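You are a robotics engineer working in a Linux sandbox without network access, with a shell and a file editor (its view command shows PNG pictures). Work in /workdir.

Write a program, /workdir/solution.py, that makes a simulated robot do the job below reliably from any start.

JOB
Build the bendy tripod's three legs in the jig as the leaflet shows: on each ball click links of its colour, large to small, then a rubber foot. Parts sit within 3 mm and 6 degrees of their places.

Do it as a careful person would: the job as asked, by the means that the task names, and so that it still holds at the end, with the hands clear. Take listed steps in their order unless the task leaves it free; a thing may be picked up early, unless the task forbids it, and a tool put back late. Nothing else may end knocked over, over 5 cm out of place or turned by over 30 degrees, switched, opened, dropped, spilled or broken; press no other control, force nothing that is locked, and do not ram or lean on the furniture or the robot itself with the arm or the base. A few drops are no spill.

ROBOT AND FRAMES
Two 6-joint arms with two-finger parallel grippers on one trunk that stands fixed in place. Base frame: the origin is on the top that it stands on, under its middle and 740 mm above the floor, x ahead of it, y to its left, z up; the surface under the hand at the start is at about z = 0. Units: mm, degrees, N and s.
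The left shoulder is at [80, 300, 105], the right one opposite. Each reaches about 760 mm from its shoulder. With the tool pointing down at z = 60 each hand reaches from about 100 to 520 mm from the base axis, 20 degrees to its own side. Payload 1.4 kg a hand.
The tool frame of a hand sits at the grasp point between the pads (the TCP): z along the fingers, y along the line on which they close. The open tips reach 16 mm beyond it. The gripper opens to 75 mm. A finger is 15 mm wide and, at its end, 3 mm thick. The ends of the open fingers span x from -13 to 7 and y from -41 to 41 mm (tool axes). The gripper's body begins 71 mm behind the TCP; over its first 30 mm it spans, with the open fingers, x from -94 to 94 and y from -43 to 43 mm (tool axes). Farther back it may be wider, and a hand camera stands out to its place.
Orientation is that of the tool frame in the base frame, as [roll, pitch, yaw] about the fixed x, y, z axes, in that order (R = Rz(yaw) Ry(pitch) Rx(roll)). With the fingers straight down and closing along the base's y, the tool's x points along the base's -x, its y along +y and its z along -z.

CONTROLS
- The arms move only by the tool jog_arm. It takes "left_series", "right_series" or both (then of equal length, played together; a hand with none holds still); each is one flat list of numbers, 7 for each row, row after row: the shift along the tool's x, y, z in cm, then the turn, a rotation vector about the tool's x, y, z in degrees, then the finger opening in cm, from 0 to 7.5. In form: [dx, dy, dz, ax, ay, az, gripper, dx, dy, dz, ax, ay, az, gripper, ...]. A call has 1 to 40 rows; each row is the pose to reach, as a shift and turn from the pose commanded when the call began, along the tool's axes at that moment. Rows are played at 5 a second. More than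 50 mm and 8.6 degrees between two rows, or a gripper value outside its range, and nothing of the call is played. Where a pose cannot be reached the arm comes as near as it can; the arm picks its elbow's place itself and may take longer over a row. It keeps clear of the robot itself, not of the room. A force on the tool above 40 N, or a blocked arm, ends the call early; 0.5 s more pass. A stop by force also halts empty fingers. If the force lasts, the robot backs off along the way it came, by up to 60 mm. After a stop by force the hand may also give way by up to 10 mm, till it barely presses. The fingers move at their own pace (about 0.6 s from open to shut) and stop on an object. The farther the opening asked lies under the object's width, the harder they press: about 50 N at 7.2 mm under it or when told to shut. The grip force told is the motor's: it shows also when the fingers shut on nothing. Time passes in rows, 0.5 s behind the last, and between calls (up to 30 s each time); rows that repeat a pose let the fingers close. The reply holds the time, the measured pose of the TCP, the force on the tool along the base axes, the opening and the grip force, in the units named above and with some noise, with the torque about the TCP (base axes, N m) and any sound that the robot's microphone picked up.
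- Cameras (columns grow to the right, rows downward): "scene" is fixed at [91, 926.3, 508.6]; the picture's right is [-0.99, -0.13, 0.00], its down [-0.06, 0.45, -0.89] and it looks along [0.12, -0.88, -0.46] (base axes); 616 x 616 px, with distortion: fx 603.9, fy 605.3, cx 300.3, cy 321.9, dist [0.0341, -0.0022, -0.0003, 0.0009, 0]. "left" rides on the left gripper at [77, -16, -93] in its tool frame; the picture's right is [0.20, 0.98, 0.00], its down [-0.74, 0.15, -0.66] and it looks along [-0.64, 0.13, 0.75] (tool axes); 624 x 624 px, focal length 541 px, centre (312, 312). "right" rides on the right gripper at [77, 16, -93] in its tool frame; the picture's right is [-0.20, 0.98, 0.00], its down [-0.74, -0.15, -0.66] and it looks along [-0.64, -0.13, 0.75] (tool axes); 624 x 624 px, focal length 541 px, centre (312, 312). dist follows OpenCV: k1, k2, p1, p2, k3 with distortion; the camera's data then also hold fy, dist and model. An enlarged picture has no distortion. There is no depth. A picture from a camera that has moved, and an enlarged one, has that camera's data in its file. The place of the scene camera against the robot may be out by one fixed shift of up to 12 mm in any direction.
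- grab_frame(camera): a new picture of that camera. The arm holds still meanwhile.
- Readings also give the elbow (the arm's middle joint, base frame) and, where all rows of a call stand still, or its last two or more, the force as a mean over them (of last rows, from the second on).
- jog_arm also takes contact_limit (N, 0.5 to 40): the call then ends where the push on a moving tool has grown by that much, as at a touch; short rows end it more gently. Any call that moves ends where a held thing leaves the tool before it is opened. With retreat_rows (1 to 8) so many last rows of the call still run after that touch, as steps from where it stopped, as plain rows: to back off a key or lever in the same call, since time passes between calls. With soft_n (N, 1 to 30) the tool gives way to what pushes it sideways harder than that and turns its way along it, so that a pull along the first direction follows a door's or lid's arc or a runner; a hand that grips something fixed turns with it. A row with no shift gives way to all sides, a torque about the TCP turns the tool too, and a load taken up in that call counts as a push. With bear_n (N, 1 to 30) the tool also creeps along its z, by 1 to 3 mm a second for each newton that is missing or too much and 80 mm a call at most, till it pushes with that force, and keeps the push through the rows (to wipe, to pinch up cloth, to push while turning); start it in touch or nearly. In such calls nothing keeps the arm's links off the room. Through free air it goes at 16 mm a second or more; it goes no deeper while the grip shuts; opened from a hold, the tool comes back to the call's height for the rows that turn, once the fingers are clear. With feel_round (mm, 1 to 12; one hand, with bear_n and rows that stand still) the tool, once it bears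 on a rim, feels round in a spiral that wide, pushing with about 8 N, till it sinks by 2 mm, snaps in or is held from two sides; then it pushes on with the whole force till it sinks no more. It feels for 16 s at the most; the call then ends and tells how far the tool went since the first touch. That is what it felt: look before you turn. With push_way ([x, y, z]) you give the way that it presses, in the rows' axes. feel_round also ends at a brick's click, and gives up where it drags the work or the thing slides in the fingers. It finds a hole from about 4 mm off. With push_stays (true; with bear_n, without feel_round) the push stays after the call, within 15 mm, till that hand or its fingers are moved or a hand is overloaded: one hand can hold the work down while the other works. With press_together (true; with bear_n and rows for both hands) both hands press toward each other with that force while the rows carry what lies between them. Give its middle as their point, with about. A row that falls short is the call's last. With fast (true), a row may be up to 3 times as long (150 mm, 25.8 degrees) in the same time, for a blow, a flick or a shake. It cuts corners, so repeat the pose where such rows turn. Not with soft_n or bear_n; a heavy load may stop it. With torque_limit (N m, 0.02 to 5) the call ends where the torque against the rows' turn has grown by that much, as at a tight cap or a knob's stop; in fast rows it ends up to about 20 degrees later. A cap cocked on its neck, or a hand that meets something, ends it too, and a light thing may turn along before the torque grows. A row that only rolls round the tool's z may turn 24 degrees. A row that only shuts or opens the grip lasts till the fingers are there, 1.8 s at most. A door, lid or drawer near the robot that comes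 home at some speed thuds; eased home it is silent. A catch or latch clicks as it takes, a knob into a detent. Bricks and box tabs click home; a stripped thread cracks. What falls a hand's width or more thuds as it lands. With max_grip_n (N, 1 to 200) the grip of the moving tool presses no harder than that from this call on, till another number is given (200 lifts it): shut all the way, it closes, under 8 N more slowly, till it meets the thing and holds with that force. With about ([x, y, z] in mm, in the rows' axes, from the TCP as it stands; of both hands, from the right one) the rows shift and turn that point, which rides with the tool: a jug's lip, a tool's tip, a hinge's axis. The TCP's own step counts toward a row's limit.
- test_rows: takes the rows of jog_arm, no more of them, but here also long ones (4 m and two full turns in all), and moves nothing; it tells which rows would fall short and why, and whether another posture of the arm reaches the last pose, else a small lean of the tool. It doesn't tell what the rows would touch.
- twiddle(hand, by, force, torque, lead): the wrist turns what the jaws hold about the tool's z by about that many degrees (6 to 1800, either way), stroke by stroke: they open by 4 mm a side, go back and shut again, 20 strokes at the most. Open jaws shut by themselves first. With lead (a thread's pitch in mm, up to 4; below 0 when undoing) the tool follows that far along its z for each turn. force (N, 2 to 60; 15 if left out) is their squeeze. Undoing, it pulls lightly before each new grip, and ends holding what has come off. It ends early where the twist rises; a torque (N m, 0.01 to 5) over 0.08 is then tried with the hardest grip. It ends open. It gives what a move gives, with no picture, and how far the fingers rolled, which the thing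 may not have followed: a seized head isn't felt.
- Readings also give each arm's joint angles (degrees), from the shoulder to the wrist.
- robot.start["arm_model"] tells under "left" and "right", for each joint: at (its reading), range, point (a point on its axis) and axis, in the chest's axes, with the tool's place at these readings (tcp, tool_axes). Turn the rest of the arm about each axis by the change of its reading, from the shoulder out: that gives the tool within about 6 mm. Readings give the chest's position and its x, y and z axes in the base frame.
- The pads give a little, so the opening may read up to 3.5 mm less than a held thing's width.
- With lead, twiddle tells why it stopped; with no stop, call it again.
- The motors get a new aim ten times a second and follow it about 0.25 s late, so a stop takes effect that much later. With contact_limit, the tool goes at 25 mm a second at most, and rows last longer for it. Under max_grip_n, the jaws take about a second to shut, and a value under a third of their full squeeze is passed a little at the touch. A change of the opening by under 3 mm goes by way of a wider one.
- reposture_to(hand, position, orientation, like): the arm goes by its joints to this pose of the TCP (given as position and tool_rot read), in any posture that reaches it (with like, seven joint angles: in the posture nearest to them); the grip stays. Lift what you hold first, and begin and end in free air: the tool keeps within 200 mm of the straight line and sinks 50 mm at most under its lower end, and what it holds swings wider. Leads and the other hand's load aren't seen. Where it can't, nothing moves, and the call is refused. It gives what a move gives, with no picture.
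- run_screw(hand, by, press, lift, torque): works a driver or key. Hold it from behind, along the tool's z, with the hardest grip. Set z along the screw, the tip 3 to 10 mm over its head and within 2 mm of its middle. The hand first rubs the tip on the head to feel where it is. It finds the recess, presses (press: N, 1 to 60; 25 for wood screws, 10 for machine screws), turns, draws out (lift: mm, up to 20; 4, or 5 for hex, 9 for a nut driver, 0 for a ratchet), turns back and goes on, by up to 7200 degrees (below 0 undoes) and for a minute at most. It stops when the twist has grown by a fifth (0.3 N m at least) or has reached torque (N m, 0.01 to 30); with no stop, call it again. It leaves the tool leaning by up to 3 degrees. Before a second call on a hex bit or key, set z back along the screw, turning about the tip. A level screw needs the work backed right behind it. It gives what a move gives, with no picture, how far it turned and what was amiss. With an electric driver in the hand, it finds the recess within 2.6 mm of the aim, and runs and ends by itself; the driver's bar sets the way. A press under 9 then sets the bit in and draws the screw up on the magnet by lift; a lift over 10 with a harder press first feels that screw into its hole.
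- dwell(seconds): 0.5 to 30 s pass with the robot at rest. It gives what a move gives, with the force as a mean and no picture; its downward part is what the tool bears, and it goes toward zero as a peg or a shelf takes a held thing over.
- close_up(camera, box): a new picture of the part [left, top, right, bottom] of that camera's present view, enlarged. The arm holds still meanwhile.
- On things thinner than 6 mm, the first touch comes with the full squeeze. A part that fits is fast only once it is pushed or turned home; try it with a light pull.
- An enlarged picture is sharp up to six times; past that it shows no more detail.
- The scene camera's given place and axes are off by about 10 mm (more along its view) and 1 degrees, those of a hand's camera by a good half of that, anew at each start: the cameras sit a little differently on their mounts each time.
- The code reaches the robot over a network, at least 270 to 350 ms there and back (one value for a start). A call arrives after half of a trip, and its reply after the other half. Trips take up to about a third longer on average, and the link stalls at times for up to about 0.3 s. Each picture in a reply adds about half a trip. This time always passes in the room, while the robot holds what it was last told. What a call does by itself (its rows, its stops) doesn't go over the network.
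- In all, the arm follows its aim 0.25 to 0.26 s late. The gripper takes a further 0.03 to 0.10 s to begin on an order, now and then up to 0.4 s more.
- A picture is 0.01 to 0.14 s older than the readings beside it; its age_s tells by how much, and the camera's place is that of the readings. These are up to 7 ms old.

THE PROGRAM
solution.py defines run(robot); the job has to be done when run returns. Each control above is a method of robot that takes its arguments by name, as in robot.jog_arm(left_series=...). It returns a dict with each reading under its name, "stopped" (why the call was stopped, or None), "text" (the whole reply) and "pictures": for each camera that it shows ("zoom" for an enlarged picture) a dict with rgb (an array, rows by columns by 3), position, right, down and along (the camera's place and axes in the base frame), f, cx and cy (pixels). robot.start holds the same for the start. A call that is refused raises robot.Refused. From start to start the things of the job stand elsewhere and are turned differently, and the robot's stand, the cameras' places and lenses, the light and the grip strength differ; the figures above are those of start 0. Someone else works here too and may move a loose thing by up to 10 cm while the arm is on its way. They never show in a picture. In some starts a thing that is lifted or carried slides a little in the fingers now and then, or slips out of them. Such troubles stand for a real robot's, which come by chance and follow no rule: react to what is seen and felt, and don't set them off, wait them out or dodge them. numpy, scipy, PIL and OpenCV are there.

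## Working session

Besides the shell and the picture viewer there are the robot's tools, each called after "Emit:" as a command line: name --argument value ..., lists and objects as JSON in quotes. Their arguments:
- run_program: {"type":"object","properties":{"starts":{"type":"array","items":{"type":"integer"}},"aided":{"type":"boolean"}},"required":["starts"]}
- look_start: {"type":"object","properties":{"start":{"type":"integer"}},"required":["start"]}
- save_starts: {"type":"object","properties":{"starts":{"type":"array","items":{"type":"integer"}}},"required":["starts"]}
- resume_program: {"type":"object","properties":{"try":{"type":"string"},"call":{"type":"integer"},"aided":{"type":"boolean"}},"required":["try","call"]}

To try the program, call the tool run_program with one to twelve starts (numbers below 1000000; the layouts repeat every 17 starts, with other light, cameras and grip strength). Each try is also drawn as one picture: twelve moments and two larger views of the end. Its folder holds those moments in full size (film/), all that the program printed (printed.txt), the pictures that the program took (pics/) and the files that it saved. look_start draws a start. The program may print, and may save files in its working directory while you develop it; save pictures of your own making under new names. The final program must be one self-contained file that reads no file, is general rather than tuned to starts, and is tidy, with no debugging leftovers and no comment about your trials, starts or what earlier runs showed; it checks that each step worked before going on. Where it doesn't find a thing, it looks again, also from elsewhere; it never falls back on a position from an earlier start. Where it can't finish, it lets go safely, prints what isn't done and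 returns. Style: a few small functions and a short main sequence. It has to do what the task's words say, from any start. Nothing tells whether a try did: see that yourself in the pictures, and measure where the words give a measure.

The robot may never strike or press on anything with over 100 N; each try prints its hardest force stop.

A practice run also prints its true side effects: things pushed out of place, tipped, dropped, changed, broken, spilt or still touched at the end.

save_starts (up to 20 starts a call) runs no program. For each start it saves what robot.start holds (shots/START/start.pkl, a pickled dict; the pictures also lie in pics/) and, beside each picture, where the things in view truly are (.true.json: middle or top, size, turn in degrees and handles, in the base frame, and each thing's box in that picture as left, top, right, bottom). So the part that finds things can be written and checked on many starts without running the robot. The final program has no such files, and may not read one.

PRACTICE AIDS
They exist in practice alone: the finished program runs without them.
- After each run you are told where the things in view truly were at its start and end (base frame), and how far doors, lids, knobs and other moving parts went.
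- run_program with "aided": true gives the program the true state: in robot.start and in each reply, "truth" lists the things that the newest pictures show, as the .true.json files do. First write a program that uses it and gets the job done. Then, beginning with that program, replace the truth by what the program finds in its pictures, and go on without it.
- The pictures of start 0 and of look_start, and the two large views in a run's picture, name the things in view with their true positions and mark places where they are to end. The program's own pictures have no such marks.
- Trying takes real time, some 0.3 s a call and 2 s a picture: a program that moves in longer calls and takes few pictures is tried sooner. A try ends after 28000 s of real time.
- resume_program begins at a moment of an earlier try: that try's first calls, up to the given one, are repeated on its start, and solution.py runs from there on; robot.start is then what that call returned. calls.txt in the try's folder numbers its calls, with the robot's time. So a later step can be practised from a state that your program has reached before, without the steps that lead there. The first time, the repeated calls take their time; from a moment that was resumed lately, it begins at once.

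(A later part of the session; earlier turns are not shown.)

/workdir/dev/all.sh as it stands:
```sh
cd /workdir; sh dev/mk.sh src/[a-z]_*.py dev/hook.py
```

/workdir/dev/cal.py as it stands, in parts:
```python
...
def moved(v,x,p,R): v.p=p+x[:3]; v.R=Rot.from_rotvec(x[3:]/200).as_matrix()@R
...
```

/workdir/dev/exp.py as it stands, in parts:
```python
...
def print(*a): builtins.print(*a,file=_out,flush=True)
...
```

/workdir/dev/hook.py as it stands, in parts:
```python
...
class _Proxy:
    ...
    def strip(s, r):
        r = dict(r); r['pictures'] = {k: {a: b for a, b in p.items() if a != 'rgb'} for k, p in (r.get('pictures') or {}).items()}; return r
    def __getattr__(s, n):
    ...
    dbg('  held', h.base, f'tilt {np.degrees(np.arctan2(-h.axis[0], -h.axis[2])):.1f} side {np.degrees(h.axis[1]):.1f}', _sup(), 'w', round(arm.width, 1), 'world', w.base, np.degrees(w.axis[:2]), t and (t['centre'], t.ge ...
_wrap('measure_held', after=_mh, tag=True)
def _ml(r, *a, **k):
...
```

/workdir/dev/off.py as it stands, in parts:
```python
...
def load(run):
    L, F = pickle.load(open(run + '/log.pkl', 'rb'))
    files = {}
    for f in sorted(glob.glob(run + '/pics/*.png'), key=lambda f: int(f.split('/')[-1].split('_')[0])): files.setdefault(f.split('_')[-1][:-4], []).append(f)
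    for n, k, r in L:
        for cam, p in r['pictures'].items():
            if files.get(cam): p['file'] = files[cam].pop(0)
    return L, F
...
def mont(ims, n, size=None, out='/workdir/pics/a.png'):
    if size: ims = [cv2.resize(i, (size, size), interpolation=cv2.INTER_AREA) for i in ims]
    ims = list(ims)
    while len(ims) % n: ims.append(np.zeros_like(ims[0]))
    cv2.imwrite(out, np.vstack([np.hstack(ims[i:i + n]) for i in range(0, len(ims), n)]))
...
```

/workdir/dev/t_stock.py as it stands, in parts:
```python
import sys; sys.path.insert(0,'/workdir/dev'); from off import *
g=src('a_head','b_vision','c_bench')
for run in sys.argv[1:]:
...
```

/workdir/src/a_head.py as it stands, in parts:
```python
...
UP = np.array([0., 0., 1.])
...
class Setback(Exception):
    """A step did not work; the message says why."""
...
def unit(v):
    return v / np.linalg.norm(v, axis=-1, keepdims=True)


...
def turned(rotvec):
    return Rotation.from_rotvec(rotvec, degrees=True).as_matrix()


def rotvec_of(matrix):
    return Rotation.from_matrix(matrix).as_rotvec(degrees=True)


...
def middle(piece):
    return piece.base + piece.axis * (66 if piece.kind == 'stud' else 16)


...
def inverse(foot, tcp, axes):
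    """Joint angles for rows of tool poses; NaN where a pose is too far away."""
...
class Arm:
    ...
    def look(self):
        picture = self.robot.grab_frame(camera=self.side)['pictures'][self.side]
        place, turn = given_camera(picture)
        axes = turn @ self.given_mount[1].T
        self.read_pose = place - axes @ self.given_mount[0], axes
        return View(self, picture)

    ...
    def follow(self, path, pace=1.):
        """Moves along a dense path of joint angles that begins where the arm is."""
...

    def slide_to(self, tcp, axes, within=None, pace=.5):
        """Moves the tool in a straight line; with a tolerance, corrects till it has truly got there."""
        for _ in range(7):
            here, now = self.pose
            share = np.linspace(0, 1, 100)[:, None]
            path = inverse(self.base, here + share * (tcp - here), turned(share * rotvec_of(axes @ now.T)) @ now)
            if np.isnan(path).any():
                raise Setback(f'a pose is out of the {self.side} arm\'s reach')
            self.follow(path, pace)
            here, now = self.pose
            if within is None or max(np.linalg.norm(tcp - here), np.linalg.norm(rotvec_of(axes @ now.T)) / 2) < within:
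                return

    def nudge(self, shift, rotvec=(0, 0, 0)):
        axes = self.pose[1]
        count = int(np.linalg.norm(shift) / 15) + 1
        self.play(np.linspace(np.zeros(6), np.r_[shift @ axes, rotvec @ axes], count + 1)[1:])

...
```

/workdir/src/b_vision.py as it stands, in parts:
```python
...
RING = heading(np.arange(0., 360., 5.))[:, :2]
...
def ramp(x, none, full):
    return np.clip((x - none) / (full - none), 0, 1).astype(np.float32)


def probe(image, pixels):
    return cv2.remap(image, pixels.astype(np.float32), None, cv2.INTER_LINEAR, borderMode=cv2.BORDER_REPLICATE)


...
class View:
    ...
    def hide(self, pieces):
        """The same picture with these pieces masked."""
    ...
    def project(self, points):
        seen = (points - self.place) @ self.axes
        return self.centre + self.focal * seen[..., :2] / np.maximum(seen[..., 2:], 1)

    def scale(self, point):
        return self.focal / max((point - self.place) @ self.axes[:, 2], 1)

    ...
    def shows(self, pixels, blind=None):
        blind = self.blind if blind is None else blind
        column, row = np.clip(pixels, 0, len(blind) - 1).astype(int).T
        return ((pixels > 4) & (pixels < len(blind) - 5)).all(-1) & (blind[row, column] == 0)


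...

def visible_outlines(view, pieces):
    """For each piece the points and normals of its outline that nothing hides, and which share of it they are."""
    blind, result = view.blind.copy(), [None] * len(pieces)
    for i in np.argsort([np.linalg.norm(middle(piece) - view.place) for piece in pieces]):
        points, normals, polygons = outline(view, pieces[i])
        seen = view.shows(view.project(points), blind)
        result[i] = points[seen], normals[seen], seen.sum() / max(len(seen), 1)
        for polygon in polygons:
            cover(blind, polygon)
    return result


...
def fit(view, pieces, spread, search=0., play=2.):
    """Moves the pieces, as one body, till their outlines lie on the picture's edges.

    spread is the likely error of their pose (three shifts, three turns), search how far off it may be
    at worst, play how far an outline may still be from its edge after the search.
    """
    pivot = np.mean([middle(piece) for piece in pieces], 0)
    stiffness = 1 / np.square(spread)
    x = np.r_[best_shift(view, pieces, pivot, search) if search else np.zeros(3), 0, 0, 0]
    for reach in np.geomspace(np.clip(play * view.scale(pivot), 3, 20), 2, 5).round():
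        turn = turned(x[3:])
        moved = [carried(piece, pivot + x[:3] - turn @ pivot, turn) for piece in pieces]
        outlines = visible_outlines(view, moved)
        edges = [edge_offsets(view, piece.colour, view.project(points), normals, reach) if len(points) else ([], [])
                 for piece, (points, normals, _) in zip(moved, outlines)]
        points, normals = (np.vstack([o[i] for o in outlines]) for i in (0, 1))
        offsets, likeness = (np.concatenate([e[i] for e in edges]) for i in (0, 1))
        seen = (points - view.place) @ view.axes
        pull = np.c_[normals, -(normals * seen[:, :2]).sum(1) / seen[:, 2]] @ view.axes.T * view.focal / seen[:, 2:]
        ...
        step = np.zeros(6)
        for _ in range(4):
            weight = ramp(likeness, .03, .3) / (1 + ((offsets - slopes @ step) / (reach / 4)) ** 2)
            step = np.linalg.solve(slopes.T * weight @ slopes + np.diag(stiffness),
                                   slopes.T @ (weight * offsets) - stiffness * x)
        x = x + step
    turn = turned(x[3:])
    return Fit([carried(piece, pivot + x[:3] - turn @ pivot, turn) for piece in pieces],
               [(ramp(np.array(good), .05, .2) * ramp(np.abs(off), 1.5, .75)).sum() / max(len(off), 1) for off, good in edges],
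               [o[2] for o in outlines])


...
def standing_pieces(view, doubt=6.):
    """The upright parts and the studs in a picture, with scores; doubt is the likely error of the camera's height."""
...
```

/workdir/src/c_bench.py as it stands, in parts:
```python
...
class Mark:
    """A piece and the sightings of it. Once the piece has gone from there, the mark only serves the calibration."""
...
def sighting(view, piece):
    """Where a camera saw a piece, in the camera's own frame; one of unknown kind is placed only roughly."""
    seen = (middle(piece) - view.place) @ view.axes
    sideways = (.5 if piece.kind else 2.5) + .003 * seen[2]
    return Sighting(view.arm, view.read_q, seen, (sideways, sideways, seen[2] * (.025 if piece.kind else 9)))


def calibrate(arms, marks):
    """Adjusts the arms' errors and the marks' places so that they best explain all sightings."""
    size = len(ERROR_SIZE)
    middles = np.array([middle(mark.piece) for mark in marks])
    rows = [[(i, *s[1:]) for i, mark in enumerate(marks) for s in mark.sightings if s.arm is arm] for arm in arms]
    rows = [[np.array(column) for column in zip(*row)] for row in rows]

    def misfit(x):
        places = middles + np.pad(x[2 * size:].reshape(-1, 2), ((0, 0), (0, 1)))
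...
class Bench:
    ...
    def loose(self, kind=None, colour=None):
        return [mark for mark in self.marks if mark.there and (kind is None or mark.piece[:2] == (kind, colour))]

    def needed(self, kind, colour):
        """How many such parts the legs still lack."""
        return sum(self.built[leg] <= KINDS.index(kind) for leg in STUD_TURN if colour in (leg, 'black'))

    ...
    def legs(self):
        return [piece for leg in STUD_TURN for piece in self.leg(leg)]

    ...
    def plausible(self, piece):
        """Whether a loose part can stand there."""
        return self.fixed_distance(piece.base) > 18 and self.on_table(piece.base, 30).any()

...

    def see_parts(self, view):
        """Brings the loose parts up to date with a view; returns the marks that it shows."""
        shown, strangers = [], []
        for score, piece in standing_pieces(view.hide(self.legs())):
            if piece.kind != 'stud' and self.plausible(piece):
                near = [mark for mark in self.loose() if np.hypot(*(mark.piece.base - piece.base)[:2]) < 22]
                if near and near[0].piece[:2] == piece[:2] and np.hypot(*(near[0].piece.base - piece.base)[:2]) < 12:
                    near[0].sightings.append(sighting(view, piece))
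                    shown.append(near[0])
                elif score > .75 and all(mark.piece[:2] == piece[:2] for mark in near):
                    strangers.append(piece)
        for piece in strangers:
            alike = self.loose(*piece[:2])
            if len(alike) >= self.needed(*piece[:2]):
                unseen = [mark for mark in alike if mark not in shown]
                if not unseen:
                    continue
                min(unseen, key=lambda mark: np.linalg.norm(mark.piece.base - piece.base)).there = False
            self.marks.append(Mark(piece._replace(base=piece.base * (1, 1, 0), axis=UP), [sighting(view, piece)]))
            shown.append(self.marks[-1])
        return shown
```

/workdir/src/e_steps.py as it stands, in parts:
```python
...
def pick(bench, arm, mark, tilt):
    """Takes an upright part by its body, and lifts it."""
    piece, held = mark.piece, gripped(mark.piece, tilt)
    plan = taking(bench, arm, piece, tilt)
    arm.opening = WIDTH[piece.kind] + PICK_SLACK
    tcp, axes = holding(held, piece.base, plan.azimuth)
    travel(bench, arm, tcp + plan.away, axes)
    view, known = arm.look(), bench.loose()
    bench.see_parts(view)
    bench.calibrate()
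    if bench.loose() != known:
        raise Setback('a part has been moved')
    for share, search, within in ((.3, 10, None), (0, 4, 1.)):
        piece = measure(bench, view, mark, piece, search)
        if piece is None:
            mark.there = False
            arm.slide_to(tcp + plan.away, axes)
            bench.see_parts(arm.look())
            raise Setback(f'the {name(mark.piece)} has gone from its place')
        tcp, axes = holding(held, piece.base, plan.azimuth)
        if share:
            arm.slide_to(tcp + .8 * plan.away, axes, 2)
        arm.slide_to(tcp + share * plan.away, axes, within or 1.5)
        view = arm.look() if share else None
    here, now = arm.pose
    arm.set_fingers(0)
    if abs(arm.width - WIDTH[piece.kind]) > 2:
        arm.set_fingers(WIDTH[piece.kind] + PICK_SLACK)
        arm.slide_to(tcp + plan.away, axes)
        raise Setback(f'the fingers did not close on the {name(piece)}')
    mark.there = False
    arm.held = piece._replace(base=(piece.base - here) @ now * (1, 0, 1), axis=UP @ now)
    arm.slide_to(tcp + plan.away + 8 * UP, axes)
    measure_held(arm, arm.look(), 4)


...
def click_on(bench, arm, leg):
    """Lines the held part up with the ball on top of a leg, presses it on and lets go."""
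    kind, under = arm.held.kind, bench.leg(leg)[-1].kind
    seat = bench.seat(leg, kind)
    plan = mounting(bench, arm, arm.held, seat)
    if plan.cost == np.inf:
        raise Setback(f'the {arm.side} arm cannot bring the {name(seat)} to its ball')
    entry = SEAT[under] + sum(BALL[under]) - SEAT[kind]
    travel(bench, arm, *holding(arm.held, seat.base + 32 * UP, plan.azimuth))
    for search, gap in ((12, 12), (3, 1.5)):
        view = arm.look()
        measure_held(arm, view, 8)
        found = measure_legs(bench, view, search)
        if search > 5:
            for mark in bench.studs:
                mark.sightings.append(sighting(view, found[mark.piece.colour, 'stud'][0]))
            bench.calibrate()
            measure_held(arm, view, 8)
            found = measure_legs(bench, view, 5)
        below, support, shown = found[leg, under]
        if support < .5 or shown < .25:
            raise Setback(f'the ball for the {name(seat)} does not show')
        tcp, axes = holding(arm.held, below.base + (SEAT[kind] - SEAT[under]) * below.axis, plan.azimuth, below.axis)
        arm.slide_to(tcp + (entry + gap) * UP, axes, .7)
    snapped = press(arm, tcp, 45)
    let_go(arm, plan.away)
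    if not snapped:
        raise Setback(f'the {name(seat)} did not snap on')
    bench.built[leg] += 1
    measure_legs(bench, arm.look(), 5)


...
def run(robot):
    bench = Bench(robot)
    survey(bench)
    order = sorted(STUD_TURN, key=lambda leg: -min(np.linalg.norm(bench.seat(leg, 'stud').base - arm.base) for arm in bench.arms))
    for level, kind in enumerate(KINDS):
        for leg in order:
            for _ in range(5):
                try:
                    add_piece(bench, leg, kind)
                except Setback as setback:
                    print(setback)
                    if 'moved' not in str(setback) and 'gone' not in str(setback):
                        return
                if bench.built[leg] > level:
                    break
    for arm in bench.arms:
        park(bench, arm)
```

Emit:
run_program --starts '[1]' --aided true

```text
start 1: the program ran to its end; ended at 394 s after 236 calls; force stops 0; side effects: tri teal medium is still touched; picture: runs/016_start1/film.png
truly, at the start (base frame, mm): large orange link middle [320.0, 295.0, 27.0], turned -158.0 degrees; medium orange link middle [341.0, -268.0, 25.0], turned -100.0 degrees; small orange link middle [175.0, -81.0, 22.0], turned -15.0 degrees; rubber foot middle [340.0, -177.0, 15.0], turned -78.0 degrees; large teal link middle [174.0, -389.0, 27.0], turned -66.0 degrees; medium teal link middle [250.0, 79.0, 25.0], turned -116.0 degrees; small teal link middle [183.0, -200.0, 22.0], turned -129.0 degrees; rubber foot middle [200.0, 297.0, 15.0], turned -160.0 degrees; large white link middle [116.0, 35.0, 27.0], turned -31.0 degrees; medium white link middle [386.0, 42.0, 25.0], turned 163.0 degrees; small white link middle [276.0, -160.0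, 22.0], turned -116.0 degrees; rubber foot middle [279.0, 154.0, 15.0], turned 170.0 degrees; leaflet middle [557.0, -29.0, 133.0], turned -88.0 degrees; bendy tripod head middle [279.0, -20.0, 46.0], turned -90.0 degrees
truly, at the end (base frame, mm): large orange link middle [311.0, -19.0, 95.0], turned 151.0 degrees; medium orange link middle [311.0, -19.0, 135.0], turned -58.0 degrees; small orange link middle [175.0, -81.0, 22.0], turned -15.0 degrees; rubber foot middle [340.0, -177.0, 15.0], turned -78.0 degrees; large teal link middle [264.0, 7.0, 95.0], turned 108.0 degrees; medium teal link middle [265.0, 7.0, 160.0], turned -100.0 degrees; small teal link middle [183.0, -200.0, 22.0], turned -129.0 degrees; rubber foot middle [200.0, 297.0, 15.0], turned -160.0 degrees; large white link middle [264.0, -46.0, 95.0], turned -61.0 degrees; medium white link middle [386.0, 42.0, 25.0], turned 163.0 degrees; small white link middle [276.0, -160.0, 22.0], turned -116.0 degrees; bendy tripod head middle [280.0, -19.0, 46.0], turned -90.0 degrees; leaflet middle [557.0, -29.0, 133.0], turned -88.0 degrees
a part has been moved
a part has been moved
the ball for the medium teal link does not show
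```

```bash
cd /workdir; cut -c1-260 runs/016_start1/dbg.txt
```

```text
60 survey (array([276.5, -19.1,   0. ]), np.float64(-0.0261200952011822)) (array([456., -32.,   0.]), np.float64(2.0)) 12 [ -0.5  -0.3  -0.6  -0.5   1.5   0.9   0.4   0.3   0.4   0.3 -10.7  -3.2   3.2  -0.   -0.1   0.3   0.3  -0.6   2.6] [ 0.9 -0.3 -0.5  1.1 -
60 PICK large orange link [316.7 296.2   0. ] left 22 clock 106.8
63   measure True [320.  295.7   0. ] 0.98/1.00 [0.  0.7]
66   measure True [319.3 295.5  -0.2] 0.86/1.00 [-0.7  0.5]
72   held [ 2.3  0.5 20.3] tilt 21.3 side 0.1 0.83/1.00 w 31.7 world [294.5 296.4  69.4] [-0.4  0.2] ([295.0, 296.0, 97.0], 0)
72 CLICK orange
74   held [ 2.4  0.4 20.1] tilt 20.9 side 0.0 0.80/1.00 w 31.7 world [306.9 -19.1 101.6] [-0.6  0.3] ([308.0, -19.0, 128.0], 1)
74   legs 0.62/0.85 0.00/0.00 0.94/0.71 [308.2 -22.9   1.3] [0.5 0.5] []
74   held [ 2.5  0.4 19.9] tilt 20.9 side 0.1 0.80/1.00 w 31.7 world [307.2 -18.   99.4] [-0.2 -0.2] ([308.0, -19.0, 128.0], 1)
74   legs 0.62/0.85 0.00/0.00 0.94/0.71 [307.7 -21.2  -1. ] [0.8 0.4] []
76   held [ 2.6  0.4 19.9] tilt 21.0 side 0.1 0.84/1.00 w 31.7 world [309.1 -20.9  93.5] [0.7 0. ] ([310.0, -22.0, 122.0], 1)
76   legs 0.67/0.79 0.00/0.00 0.90/0.73 [308.3 -20.9  -0.6] [0.9 0.1] []
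83   press from [-0.2 -0.6 16.7]
91    !! None ['heard: snap']
92   press True end [-0.8  0.8 -0.1] z [ -3.2  -6.5  -7.9 -11.6 -13.6 -16.3 -16.5 -17.5 -16.9] fz [ 0  0  0  0  1  0  2  1  3 -1]
95   legs 0.35/0.51 0.85/1.00 0.51/0.11 0.87/0.83 [307.8 -22.3  -1. ] [1.  0.6] [([310.0, -20.0, 95.0], 0)]
95 PICK large teal link [ 171.7 -388.7    0. ] right 12 clock 178.8
98   measure True [ 172.  -389.1    1.6] 0.93/1.00 [-2.  -0.1]
101   measure True [ 172.1 -388.7    1.8] 0.85/1.00 [-1.9  0.3]
108   held [ 2.  -0.6 20.6] tilt 11.1 side 0.7 0.90/1.00 w 31.3 world [ 166.2 -373.6   76.9] [0.2 0.6] ([167.0, -375.0, 103.0], 0)
108 CLICK teal
112   held [ 2.  -0.6 20.5] tilt 10.8 side 0.8 0.92/1.00 w 31.3 world [263.2   5.6 100.7] [-0.2 -0.4] ([263.0, 6.0, 128.0], 2)
112   legs 0.67/0.22 0.80/0.97 0.57/0.77 0.94/0.31 [307.2 -18.6  -0.5] [ 1.  -0.9] [([310.0, -20.0, 95.0], 0)]
112   held [ 2.1 -0.6 20.3] tilt 10.8 side 0.9 0.93/1.00 w 31.3 world [263.6   5.3 100. ] [-0.1 -0.3] ([263.0, 6.0, 128.0], 2)
112   legs 0.70/0.22 0.80/0.97 0.57/0.77 0.95/0.29 [307.6 -19.3  -1. ] [ 1.  -0.7] [([310.0, -20.0, 95.0], 0)]
120   held [ 2.1 -0.6 20.3] tilt 10.7 side 0.9 0.92/1.00 w 31.3 world [263.1   6.7  95.5] [ 0.5 -1.1] ([264.0, 6.0, 123.0], 1)
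120   legs 0.69/0.27 0.81/1.00 0.56/0.74 0.85/0.33 [307.1 -18.6  -0.8] [ 0.9 -0.7] [([310.0, -20.0, 95.0], 0)]
122   press from [-0.1  0.  16. ]
129    !! None ['heard: snap']
130   press True end [ 0.2 -0.2  0.1] z [ -1.4  -6.5  -9.1 -11.8 -13.6 -15.4 -16.4 -15.9] fz [1 0 0 1 0 1 3 5 1]
133   legs 0.87/0.19 0.84/0.89 0.40/0.49 0.71/1.00 0.76/0.21 [307.3 -19.7  -1.5] [ 1.1 -0.1] [([310.0, -20.0, 95.0], 0), ([264.0, 7.0, 95.0], 0)]
133 PICK large white link [114.9  34.5   0. ] right 22 clock 235.9
136   measure True [114.1  34.8   3.2] 0.92/1.00 [-1.9 -0.2]
142   measure True [115.6  35.5   2.6] 0.83/1.00 [-0.4  0.5]
148   held [ 1.7 -0.4 20.3] tilt 20.2 side -0.8 0.75/1.00 w 31.7 world [114.8   9.6  68.1] [ 0.7 -1. ] ([114.0, 10.0, 93.0], 1)
148 CLICK white
152   held [ 2.1 -0.3 20.1] tilt 20.7 side -1.0 0.75/1.00 w 31.7 world [261.3 -47.8  99.4] [0.3 0.6] ([261.0, -46.0, 127.0], 1)
152   legs 0.61/0.33 0.87/0.27 0.59/0.42 0.87/0.38 0.84/0.92 [309.3 -21.3  -0.6] [0.8 0.4] [([310.0, -20.0, 95.0], 0), ([264.0, 7.0, 95.0], 0)]
152   held [ 2.2 -0.3 20. ] tilt 20.7 side -0.9 0.75/1.00 w 31.7 world [261.1 -47.9  99.3] [0.3 0.6] ([261.0, -46.0, 127.0], 1)
152   legs 0.59/0.33 0.86/0.27 0.56/0.42 0.87/0.38 0.85/0.92 [309.1 -21.3  -0.7] [0.8 0.4] [([310.0, -20.0, 95.0], 0), ([264.0, 7.0, 95.0], 0)]
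154   held [ 2.2 -0.2 20. ] tilt 20.8 side -1.0 0.77/1.00 w 31.7 world [263.2 -47.4  94.9] [0.7 0.5] ([264.0, -46.0, 122.0], 1)
154   legs 0.78/0.29 0.84/0.19 0.54/0.41 0.86/0.36 0.85/0.85 [309.3 -21.4  -0.5] [0.5 0.5] [([310.0, -20.0, 95.0], 0), ([264.0, 7.0, 95.0], 0)]
161   press from [ 0.3  1.  16. ]
169    !! None ['heard: snap']
170   press True end [-0.4  0.4  0.3] z [ -2.   -4.7  -8.5  -9.6 -11.9 -14.6 -15.7 -16.4 -15.7] fz [ 0  1  1  0  0  1  0  4  5 -1]
173   legs 0.52/0.22 0.96/0.60 0.65/0.37 0.87/0.77 0.84/0.52 0.73/1.00 [309.  -20.2  -0.7] [0.8 0.2] [([311.0, -20.0, 95.0], 0), ([264.0, 7.0, 95.0], 0), ([264.0, -47.0, 95.0], 0)]
173 PICK medium orange link [ 338.9 -266.5    0. ] right 22 clock 291.1
176   measure True [ 337.9 -268.     0.2] 1.00/1.00 [-3.1  0. ]
182   measure True [ 338.2 -267.7    0.1] 0.93/1.00 [-2.8  0.3]
187   held [ 1.7 -0.5 20. ] tilt 20.4 side 0.5 0.72/1.00 w 27.5 world [ 313.3 -270.    69.7] [-1.4  0.4] ([315.0, -271.0, 94.0], 0)
187 CLICK orange
190   held [ 1.7 -0.5 20.1] tilt 20.4 side 0.5 0.71/1.00 w 27.5 world [309.3 -22.4 145.1] [-0.2 -0. ] ([310.0, -23.0, 170.0], 2)
190   legs 0.67/0.17 0.83/0.91 0.00/0.00 0.83/0.65 0.00/0.00 1.00/0.22 [307.8 -19.5  -1. ] [1.1 0.5] [([311.0, -20.0, 95.0], 0), ([264.0, 7.0, 95.0], 0), ([264.0, -47.0, 95.0], 0)]
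190   held [ 1.7 -0.5 20.1] tilt 20.5 side 0.4 0.69/1.00 w 27.5 world [309.4 -22.6 145.2] [-0.1  0. ] ([310.0, -23.0, 170.0], 2)
190   legs 0.66/0.17 0.83/0.91 0.00/0.00 0.84/0.65 0.00/0.00 1.00/0.22 [307.8 -19.9  -0.8] [1.2 0.5] [([311.0, -20.0, 95.0], 0), ([264.0, 7.0, 95.0], 0), ([264.0, -47.0, 95.0], 0)]
193   held [ 1.9 -0.4 20. ] tilt 20.6 side 0.4 0.72/1.00 w 27.5 world [309.2 -19.5 134.3] [1.5 0.9] ([310.0, -19.0, 159.0], 3)
193   legs 0.50/0.27 0.81/0.82 0.91/0.06 0.85/0.73 0.00/0.00 0.93/0.33 [308.  -20.1  -1.1] [1.2 0.4] [([311.0, -20.0, 95.0], 0), ([264.0, 7.0, 95.0], 0), ([264.0, -47.0, 95.0], 0)]
200   press from [-0.4  0.1 14. ]
206    !! None ['heard: snap']
207   press True end [1.6 0.2 0.2] z [ -3.4  -5.9  -9.7 -12.2 -13.2 -14.1 -13.7] fz [ 0  0 -1  1  0  3  5  0]
210   legs 0.27/0.29 0.74/0.54 0.86/1.00 0.57/0.07 0.82/0.73 0.00/0.00 0.45/0.30 [309.4 -20.2  -1.3] [0.9 0.1] [([311.0, -19.0, 135.0], 0), ([264.0, 7.0, 95.0], 0), ([264.0, -46.0, 95.0], 0)]
210 PICK medium teal link [247.9  79.2   0. ] left 27 clock 341.7
213   SETBACK in pick a part has been moved
213 PICK medium teal link [247.4  78.7   0. ] left 27 clock 354.0
215   SETBACK in pick a part has been moved
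215 PICK medium teal link [247.6  78.7   0. ] left 27 clock 361.0
217   measure True [247.8  79.4   1.1] 0.77/1.00 [-2.2  0.4]
224   measure True [248.3  77.6  -0.3] 0.83/1.00 [-1.7 -1.4]
229   held [ 2.1  0.5 18.8] tilt 26.0 side 0.1 0.69/1.00 w 27.9 world [238.5 108.4  67.3] [0.2 0.1] ([239.0, 109.0, 92.0], 1)
229 CLICK teal
232   held [ 2.4  0.6 18.5] tilt 26.4 side -0.1 0.70/1.00 w 27.9 world [259.7   9.5 144.6] [ 0.4 -0.8] ([259.0, 8.0, 169.0], 1)
232   legs 0.44/0.17 0.85/0.36 0.55/0.15 0.00/0.00 0.76/0.75 0.31/0.51 0.73/0.93 [309.6 -18.7  -0.5] [0.9 0.1] [([311.0, -19.0, 135.0], 0), ([264.0, 7.0, 95.0], 0), ([264.0, -46.0, 95.0], 0)]
232   held [ 2.5  0.6 18.5] tilt 26.5 side -0.0 0.70/1.00 w 27.9 world [259.4   9.3 144.3] [ 0.5 -0.9] ([259.0, 8.0, 169.0], 1)
232   legs 0.43/0.17 0.85/0.36 0.57/0.15 0.00/0.00 0.76/0.75 0.31/0.51 0.72/0.93 [309.2 -19.3  -0.8] [0.9 0.2] [([311.0, -19.0, 135.0], 0), ([264.0, 7.0, 95.0], 0), ([264.0, -46.0, 95.0], 0)]
236   held [ 2.2  0.  18.7] tilt 26.0 side 0.7 0.64/1.00 w 27.9 world [264.2   6.8 135.1] [1.3 0.9] ([265.0, 7.0, 160.0], 1)
236   legs 0.38/0.19 0.68/0.32 0.00/0.00 0.00/0.00 0.42/0.73 0.33/0.51 0.71/1.00 [308.3 -20.1  -0.4] [0.8 0.5] [([311.0, -19.0, 135.0], 0), ([264.0, 7.0, 95.0], 0), ([264.0, -46.0, 95.0], 0)]
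236   SETBACK in click_on the ball for the medium teal link does not show
236 cpu 77 clock 393.4
```

View /workdir/runs/016_start1/film.png

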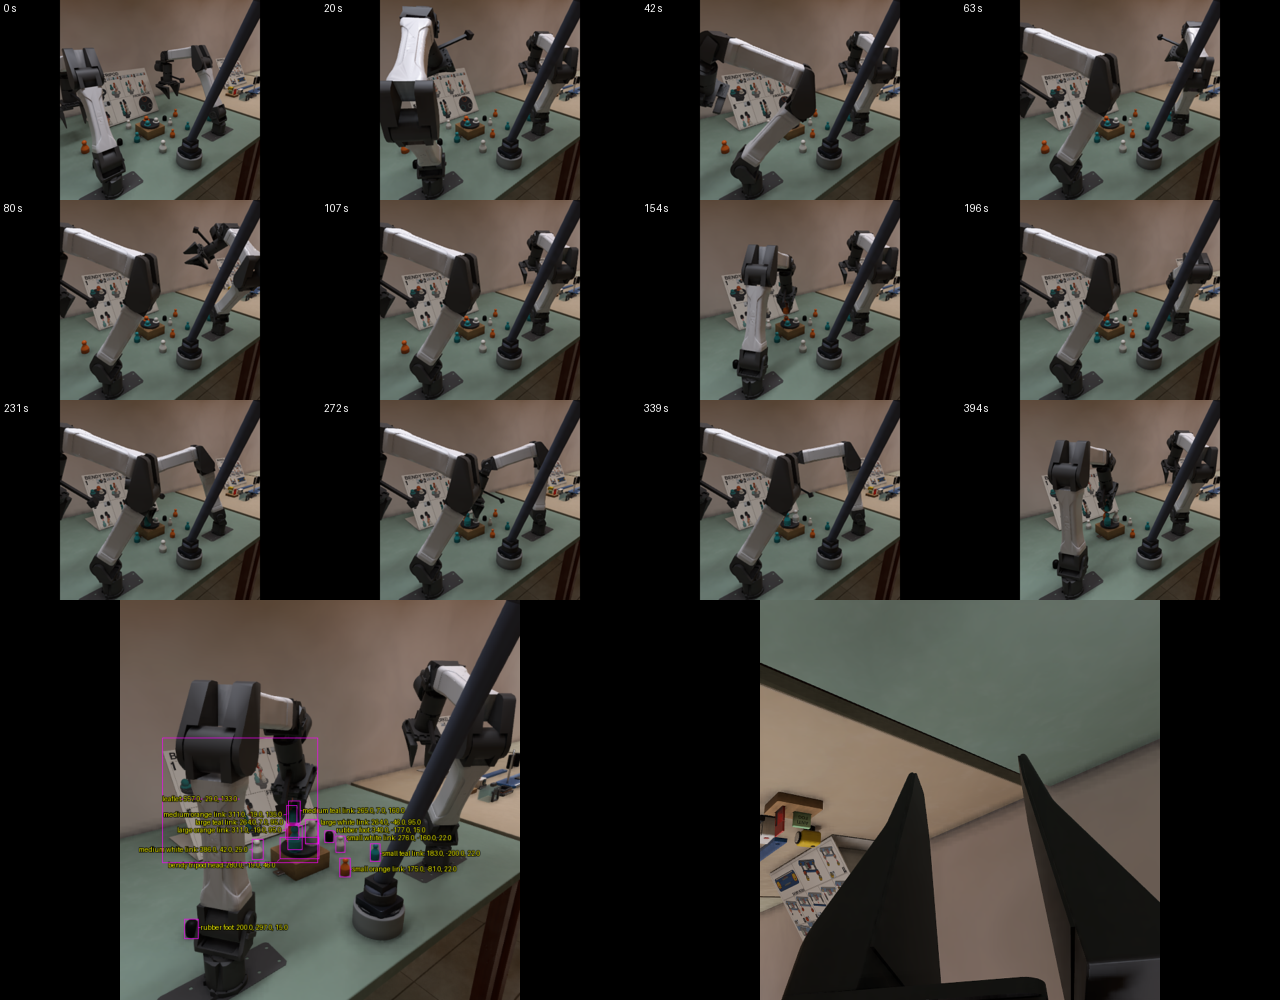

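```bash
cd /workdir && export OMP_NUM_THREADS=1 && cat > dev/ov.py <<'E'
"""overlay: python3 dev/ov.py run ncols size idx[:x0,y0,w] ..."""
import sys; sys.path.insert(0,'/workdir/dev'); from off import *
g=src('a_head','b_vision'); run=sys.argv[1]; L,F=load(run); n=int(sys.argv[2]); size=int(sys.argv[3]); ims=[]
for spec in sys.argv[4:]:
    i=int(spec.split(':')[0]); box=list(map(int,spec.split(':')[1].split(','))) if ':' in spec else (0,0,624)
    p=pic(list(L[i][2]['pictures'].values())[0]); k=size/box[2]
    im=((p['rgb'][box[1]:box[1]+box[2],box[0]:box[0]+box[2],::-1]/255.)**.65*255).astype(np.uint8); im=cv2.resize(im,(size,size),interpolation=cv2.INTER_CUBIC if k>1 else cv2.INTER_AREA)
    last={}
    for f in F:
        if f[1]==i and (f[0] not in last or f[0]!='measure_held' or f[5][0]>=last[f[0]][5][0]-.03): last[f[0]]=f
    for tag,_,place,axes,pieces,sup,shown in last.values():
        v=g['View'].__new__(g['View']); v.place,v.axes,v.focal,v.centre=place,axes,p['f'],np.array([p['cx'],p['cy']])-.5; v.blind=np.zeros((624,624),np.uint8)
        for pts,_,_ in g['visible_outlines'](v,[g['Piece'](*x) for x in pieces]):
            for u in (v.project(pts)+.5-box[:2])*k-.5: cv2.circle(im,tuple(np.round(u*16).astype(int)),12,(0,255,255) if 'held' in tag else (0,255,0),-1,cv2.LINE_AA,4)
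    cv2.putText(im,str(i),(3,16),0,.55,(0,255,255),1); ims.append(im)
mont(ims,n)
E
python3 dev/ov.py runs/016_start1 3 520 76 120 154 193 213 236
```

```text
(no output)
```

View /workdir/pics/a.png

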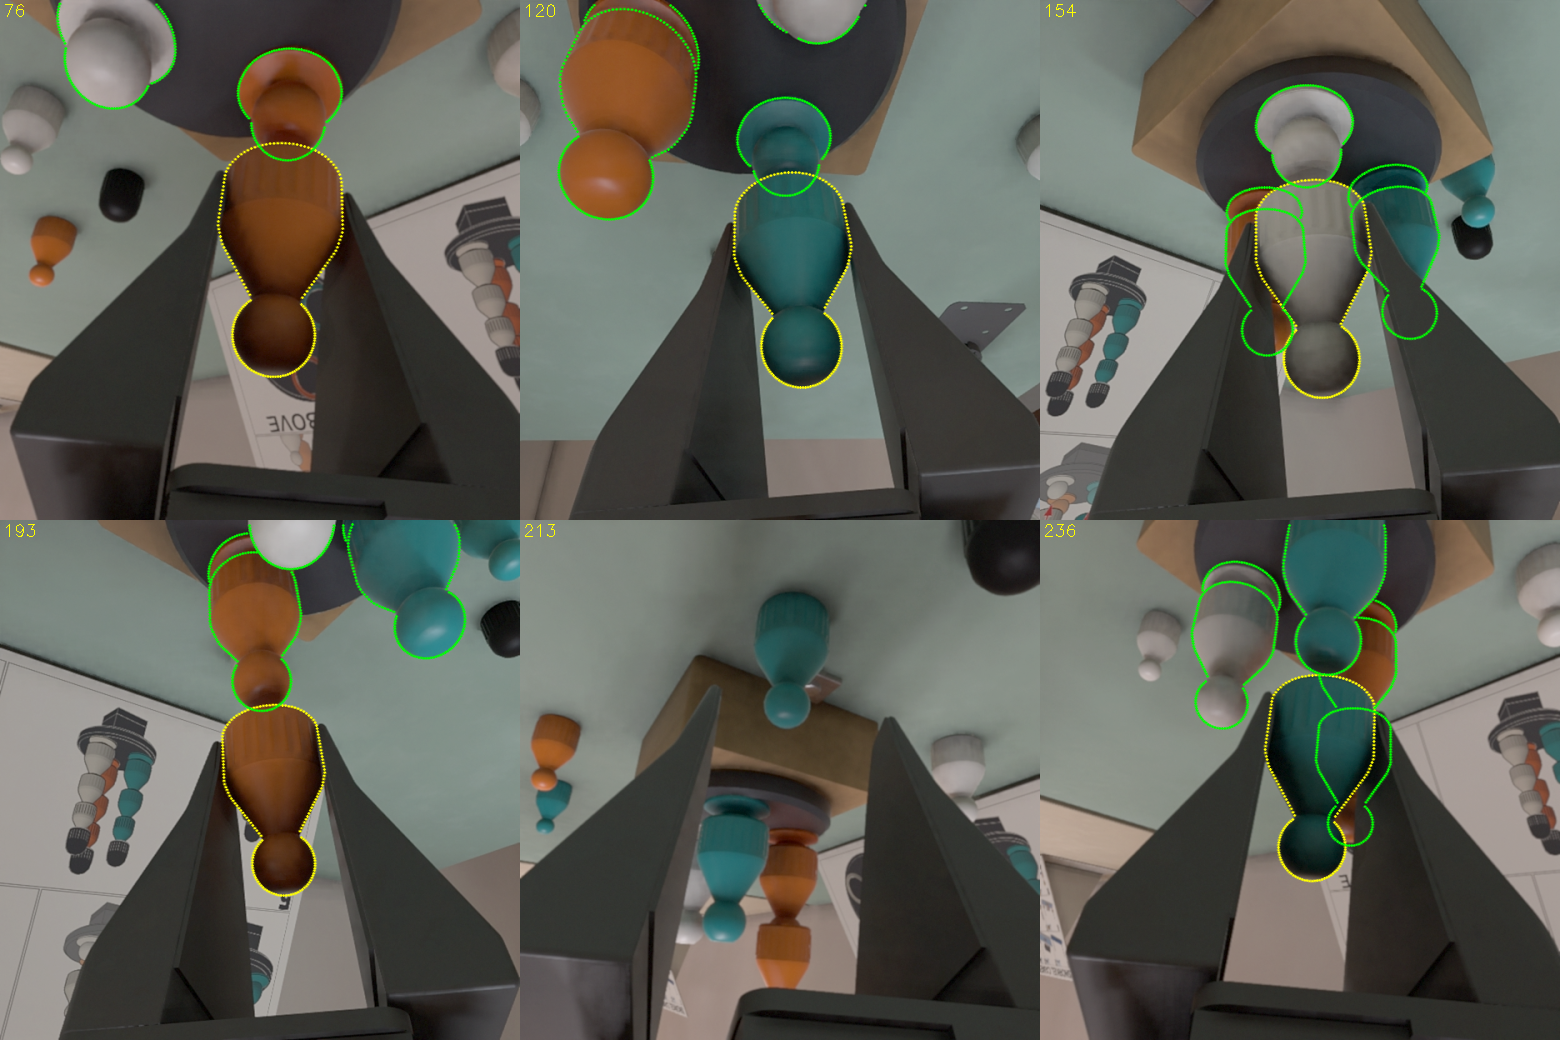

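```bash
cd /workdir && export OMP_NUM_THREADS=1 && cat > dev/t_jog.py <<'E'
import sys; sys.path.insert(0,'/workdir/dev'); from off import *
g=src('a_head'); L,F=load(sys.argv[1]); R=g['Rotation']
def pose(r,s): return np.array(r[s+'_position']),R.from_euler('xyz',r[s+'_tool_rot'],degrees=True).as_matrix()
prev=L[0][2]
for i,(n,k,r) in enumerate(L):
    if n!='jog_arm': continue
    if any(int(a.split(':')[0])<=i<=int(a.split(':')[1]) for a in sys.argv[2:]):
        s='left' if 'left_series' in k else 'right'; row=np.array(k[s+'_series']).reshape(-1,7); p0,A0=pose(prev,s); p1,A1=pose(r,s); f=np.array([60,300*(1 if s=='left' else -1),0.])
        q0=g['inverse'](f,p0,A0); qc=g['inverse'](f,p0+A0@row[-1,:3]*10,A0@g['turned'](row[-1,3:6])); q1=g['inverse'](f,p1,A1)
        np.set_printoptions(precision=1); a=f"{i} {len(row)} t{r['clock']-prev['clock']:.1f} cmd {A0@row[-1,:3]*10} {A0@row[-1,3:6]} got {p1-p0} {g['rotvec_of'](A1@A0.T)}"
        print(a,'dq',qc-q0,q1-q0, 'F',np.round(r[s+'_wrist_force']).astype(int),r[s+'_gripper_width'])
    prev=r
E
python3 dev/t_jog.py runs/016_start1 73:83 113:119 137:147
```

```text
73 10 t4.3 cmd [  15.2 -308.8   31.9] [  0.3   0.  -51.4] got [  14.4 -308.4   33.5] [  0.3  -0.3 -51.4] dq [-51.3  36.8 -43.7   7.1   0.2   0.1] [-51.4  36.3 -43.3   6.8   0.4   0.1] F [ 2 -2  1] 31.7
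75 1 t3.1 cmd [ 1.9 -2.6 -6. ] [-0.5  1.   0.1] got [ 1.5 -2.8 -5.8] [-0.2  1.  -0. ] dq [ 0.5  0.9  0.2 -0.9 -1.1 -0.1] [ 0.3  1.2 -0.3 -0.4 -0.9 -0. ] F [-2  4 -1] 31.7
77 1 t2.0 cmd [  0.5  -0.  -10.4] [-0.   0.2  0.1] got [ 2.9 -1.1 -7.2] [-0.2 -0.2  0.1] dq [ 0.2  0.2  2.  -2.1 -0.2  0. ] [ 0.2  0.3  1.2 -1.9 -0.   0.1] F [ 0 -1  0] 31.7
78 1 t1.1 cmd [-2.2  0.6 -3.1] [ 0.3  0.4 -0.1] got [-3.1  0.9 -4.4] [ 0.4  0.8 -0. ] dq [-0.1  0.1  0.5 -0.1 -0.1 -0.1] [-0.1  0.2  0.6 -0.  -0.3 -0.2] F [-1  1  0] 31.7
79 1 t1.2 cmd [ 0.9 -0.3  1.3] [-0.1 -0.4 -0. ] got [ 0.4 -1.4 -0.3] [-0.2 -0.4 -0.1] dq [-0.1 -0.1 -0.1 -0.1  0.3  0.1] [-0.2 -0.1  0.2 -0.5  0.2  0. ] F [ 2 -2  1] 31.7
80 1 t1.1 cmd [0.5 1.1 1.6] [0.1 0.  0.1] got [ 0.6  1.5 -0.4] [0.1 0.1 0.2] dq [ 0.1 -0.1 -0.3  0.5  0.1  0. ] [ 0.2 -0.1  0.2 -0.  -0.   0. ] F [ 0 -1 -1] 31.7
81 1 t1.1 cmd [-0.1 -0.4  2. ] [ 0.  -0.1 -0.1] got [-0.7  0.8  1.8] [0.2 0.2 0. ] dq [-0.1  0.  -0.5  0.5  0.1  0. ] [-0.   0.  -0.5  0.8 -0.  -0. ] F [-1  0  0] 31.7
82 1 t1.1 cmd [ 0.6 -1.2  0.2] [-0.2 -0.3 -0.1] got [ 0.4 -1.1  1.3] [-0.2 -0.1 -0.1] dq [-0.1  0.  -0.  -0.3  0.1  0. ] [-0.1  0.1 -0.3  0.1 -0.   0. ] F [1 0 0] 31.7
83 1 t1.1 cmd [ 0.2 -0.1 -1.1] [-0.  -0.1  0. ] got [ 0.  -0.7 -0.1] [-0.2 -0.1  0. ] dq [-0.  -0.   0.3 -0.4  0.1 -0. ] [-0.1 -0.1  0.1 -0.3  0.  -0.1] F [0 0 0] 31.7
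113 1 t2.9 cmd [-0.4  2.1 -5.5] [ 0.4  1.1 -0.2] got [ 0.5  1.4 -3.6] [ 0.4  1.  -0.2] dq [-0.3  0.5  0.5 -0.8  1.2  0. ] [-0.4  0.6  0.1 -0.4  1.1 -0.1] F [0 0 2] 31.3
114 1 t1.1 cmd [-0.8  0.  -2.1] [0. 0. 0.] got [-0.7 -0.7 -3.8] [-0.1  0.5 -0.1] dq [ 0.1 -0.1  0.7 -0.5  0.   0.1] [-0.1  0.1  0.7 -0.5  0.3 -0. ] F [0 0 0] 31.3
115 1 t1.1 cmd [-0.1  0.7  1.7] [ 0.2 -0.4  0.1] got [ 1.1  0.7 -0.7] [ 0.1 -0.3 -0.1] dq [ 0.2 -0.2 -0.1 -0.1 -0.3  0.1] [ 0.   0.1  0.1 -0.4 -0.2  0.1] F [-2 -2 -1] 31.3
116 1 t1.1 cmd [-1.2  0.   2.4] [ 0.1 -0.2  0.2] got [-2.   0.4  1.3] [-0.   0.1  0.2] dq [ 0.2 -0.3 -0.2  0.3 -0.1  0. ] [ 0.3 -0.1 -0.2  0.3  0.1  0. ] F [1 0 0] 31.3
117 1 t1.2 cmd [ 0.8 -0.4  1.1] [ 0.1 -0.2 -0. ] got [0.5 0.  0.4] [0.1 0.  0. ] dq [-0.1 -0.2 -0.  -0.  -0.1 -0. ] [-0.1  0.  -0.1  0.   0.1 -0.1] F [0 0 0] 31.3
118 1 t1.1 cmd [ 0.3 -0.4  0.7] [ 0.  -0.3 -0. ] got [ 0.  -0.1 -0.3] [-0.2 -0.4  0. ] dq [ 0.  -0.2  0.1 -0.1 -0.2  0. ] [ 0.2 -0.   0.1 -0.1 -0.4  0.1] F [0 0 0] 31.3
119 1 t1.1 cmd [ 0.3 -0.3  1. ] [ 0.2  0.1 -0.1] got [ 0.5 -0.4  2.5] [ 0.6 -0.2 -0.1] dq [-0.2 -0.2 -0.   0.   0.2 -0.1] [-0.2 -0.6  0.3 -0.3  0.1 -0. ] F [1 1 0] 31.3
137 1 t3.2 cmd [ -1.7   7.2 -11.7] [0.  0.7 0.8] got [ -1.5   5.8 -12.5] [-0.   0.6  1. ] dq [ 0.1  2.1  0.7 -2.7  0.9 -0.4] [ 0.1  1.9  1.  -2.8  0.9 -0.6] F [1 0 1] 50.2
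138 2 t1.3 cmd [  0.1  13.6 -31. ] [-0.   0.1 -0.2] got [ -0.3  15.3 -29.2] [0.  0.2 0.1] dq [ 0.4  4.9  2.4 -7.3 -0.2  0.6] [ 0.5  5.1  1.8 -6.9  0.   0.5] F [-1  0  0] 50.2
139 1 t1.1 cmd [ 0.4 -1.7 -1.8] [-0.  -0.1 -0.3] got [ 0.2 -3.  -4.4] [-0.2 -0.1 -0.1] dq [-0.1 -0.2  0.7 -0.5 -0.2  0.2] [-0.1 -0.1  1.2 -0.8 -0.1  0. ] F [0 3 1] 50.2
140 1 t1.1 cmd [0.2 1.3 2.6] [ 0.2 -0.  -0.1] got [-0.6  0.6  1. ] [-0.2  0.1  0. ] dq [ 0.  -0.1 -0.5  0.4 -0.   0.1] [ 0.1  0.2 -0.5  0.5  0.1  0.1] F [0 0 0] 50.2
141 1 t1.2 cmd [0.8 0.7 1.6] [ 0.4 -0.1 -0.2] got [1.5 0.5 0.9] [ 0.3  0.1 -0.4] dq [-0.1 -0.3  0.  -0.1 -0.1  0.1] [-0.3 -0.2  0.  -0.2  0.1  0.1] F [ 0 -1 -2] 50.2
143 2 t2.0 cmd [  1.5   9.1 -18.3] [ 0.2 -0.1  0.1] got [  1.1  11.3 -13.5] [ 0.8 -0.2  0.1] dq [ 0.1  3.4  0.8 -4.4 -0.  -0.1] [ 0.2  2.9  0.3 -4.  -0.1  0.1] F [ 1 -1  0] 50.2
144 1 t1.2 cmd [ 0.1 -2.6 -5.4] [-0.7 -0.   0.1] got [-1.4 -2.5 -4.9] [-0.6  0.1  0.1] dq [-0.   0.5  0.6 -0.4 -0.1 -0.2] [ 0.2  0.4  0.7 -0.4 -0.1  0.1] F [0 3 1] 50.2
145 1 t1.1 cmd [ 1.5 -0.1 -0.5] [-0.1 -0.1  0. ] got [ 1.4 -0.2 -0.6] [-0.  -0.1  0.3] dq [-0.2  0.2 -0.1  0.1  0.  -0.3] [-0.2  0.1  0.  -0.1  0.1 -0.5] F [0 0 0] 50.2
146 2 t1.6 cmd [0. 0. 0.] [0. 0. 0.] got [ 1.4 -0.2 -0.2] [-0.1 -0.2 -0.2] dq [0. 0. 0. 0. 0. 0.] [-0.1  0.1 -0.1  0.1 -0.2 -0. ] F [0 0 0] 31.7
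147 5 t1.9 cmd [ -2.3 -25.6  71.5] [ 0.   0.2 -0.1] got [ -2.8 -25.6  65.6] [-0.7  0.2  0. ] dq [ -0.6 -10.   -6.7  16.7   0.4  -0.4] [-0.4 -9.2 -6.2 16.1  0.2 -0.4] F [ 0  0 -2] 31.7
```

```bash
cd /workdir && export OMP_NUM_THREADS=1 && python3 - <<'E'
def sub(path, pairs):
    s=open(path).read()
    for a,b in pairs:
        assert a in s, a
        s=s.replace(a,b)
    open(path,'w').write(s)
def between(path,a,b,new):
    s=open(path).read(); i=s.index(a); j=s.index(b,i) if b else len(s); open(path,'w').write(s[:i]+new+s[j:])
sub('src/b_vision.py',[
("""    for reach in np.geomspace(np.clip(play * view.scale(pivot), 3, 20), 2, 5).round():
""","""    fine = max(1.5, .7 * view.scale(pivot))
    for reach in np.geomspace(np.clip(play * view.scale(pivot), 1.5 * fine, 20), fine + .5, 5).round():
"""),
("ramp(np.abs(off), 1.5, .75)","ramp(np.abs(off), fine, fine / 2)")])
between('src/a_head.py','    def slide_to(','    def nudge(','''    def slide_to(self, tcp, axes, within=None, pace=.5):
        """Moves the tool in a straight line; with a tolerance, corrects till it has truly got there."""
        for gain in (1, .8, .7, .6, .6, .6):
            here, now = self.pose
            share = np.linspace(0, gain, 100)[:, None]
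            path = inverse(self.base, here + share * (tcp - here), turned(share * rotvec_of(axes @ now.T)) @ now)
            if np.isnan(path).any():
                raise Setback(f'a pose is out of the {self.side} arm\\'s reach')
            self.follow(path, pace)
            here, now = self.pose
            miss = max(np.linalg.norm((tcp - here) * (1, 1, .7)), np.linalg.norm(rotvec_of(axes @ now.T)))
            if within is None or miss < within:
                return
        if miss > within + 3:
            raise Setback(f'the {self.side} arm fell short')

''')
between('src/c_bench.py','    def see_parts(',None,'''    def see_parts(self, view):
        """Brings the loose parts up to date with a view; tells whether any has been moved."""
        known = self.loose()
        for mark in known:
            mark.there = not vacant(view, mark.piece)
        for score, piece in standing_pieces(view.hide(self.legs())):
            if piece.kind == 'stud' or not self.needed(*piece[:2]) or not self.plausible(piece):
                continue
            near = [mark for mark in self.loose() if mark.piece.colour == piece.colour and agree(view, mark.piece, piece)]
            if near and near[0].piece.kind == piece.kind:
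                near[0].sightings.append(sighting(view, piece))
            elif not near and score > .7 and np.linalg.norm(piece.base - view.place) < 450:
                self.marks.append(Mark(piece._replace(base=piece.base * (1, 1, 0), axis=UP), [sighting(view, piece)]))
        return self.loose() != known
''')
sub('src/c_bench.py',[("def calibrate(arms, marks):",'''def agree(view, expected, seen):
    """Whether a piece was seen where another is expected, as far as one picture can tell."""
    off, distance = (middle(seen) - middle(expected)) @ view.axes, np.linalg.norm(middle(seen) - view.place)
    ray = unit((middle(seen) - view.place) @ view.axes)
    return abs(off @ ray) < 10 + .08 * distance and np.linalg.norm(np.cross(off, ray)) < 9 + .015 * distance


def vacant(view, piece):
    """Whether the picture shows bare table where the piece should be."""
    pixels = view.project(middle(piece)) + view.scale(middle(piece)) * np.vstack([4 * RING, 10 * RING])
    return view.shows(pixels).all() and probe(view.share['table'], pixels[None]).mean() > .9


def calibrate(arms, marks):''')])
sub('src/e_steps.py',[("""    view, known = arm.look(), bench.loose()
    bench.see_parts(view)
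    bench.calibrate()
    if bench.loose() != known:
        raise Setback('a part has been moved')
    for share, search, within in ((.3, 10, None), (0, 4, 1.)):""","""    view = arm.look()
    if bench.see_parts(view):
        raise Setback('a part has been moved')
    bench.calibrate()
    for share, search, within in ((.3, 10, 2.5), (0, 4, 1.5)):"""),
("""        if share:
            arm.slide_to(tcp + .8 * plan.away, axes, 2)
        arm.slide_to(tcp + share * plan.away, axes, within or 1.5)
""","""        if share and np.linalg.norm(arm.pose[0] - tcp - plan.away) > 5:
            arm.slide_to(tcp + plan.away, axes)
        arm.slide_to(tcp + share * plan.away, axes, within)
"""),
("arm.slide_to(tcp + (entry + gap) * UP, axes, .7)","arm.slide_to(tcp + (entry + gap) * UP, axes, 1.5)"),
("for search, gap in ((12, 12), (3, 1.5)):","for search, gap in ((12, 12), (3, 2.5)):"),
("""                    if 'moved' not in str(setback) and 'gone' not in str(setback):
                        return
""","""                    if 'moved' not in str(setback) and 'gone' not in str(setback):
                        for arm in bench.arms:
                            arm.robot.grab_frame(camera=arm.side)
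                        arm.robot.grab_frame(camera='scene')
                        return
""")])
E
sh dev/all.sh
```

```text
(no output)
```

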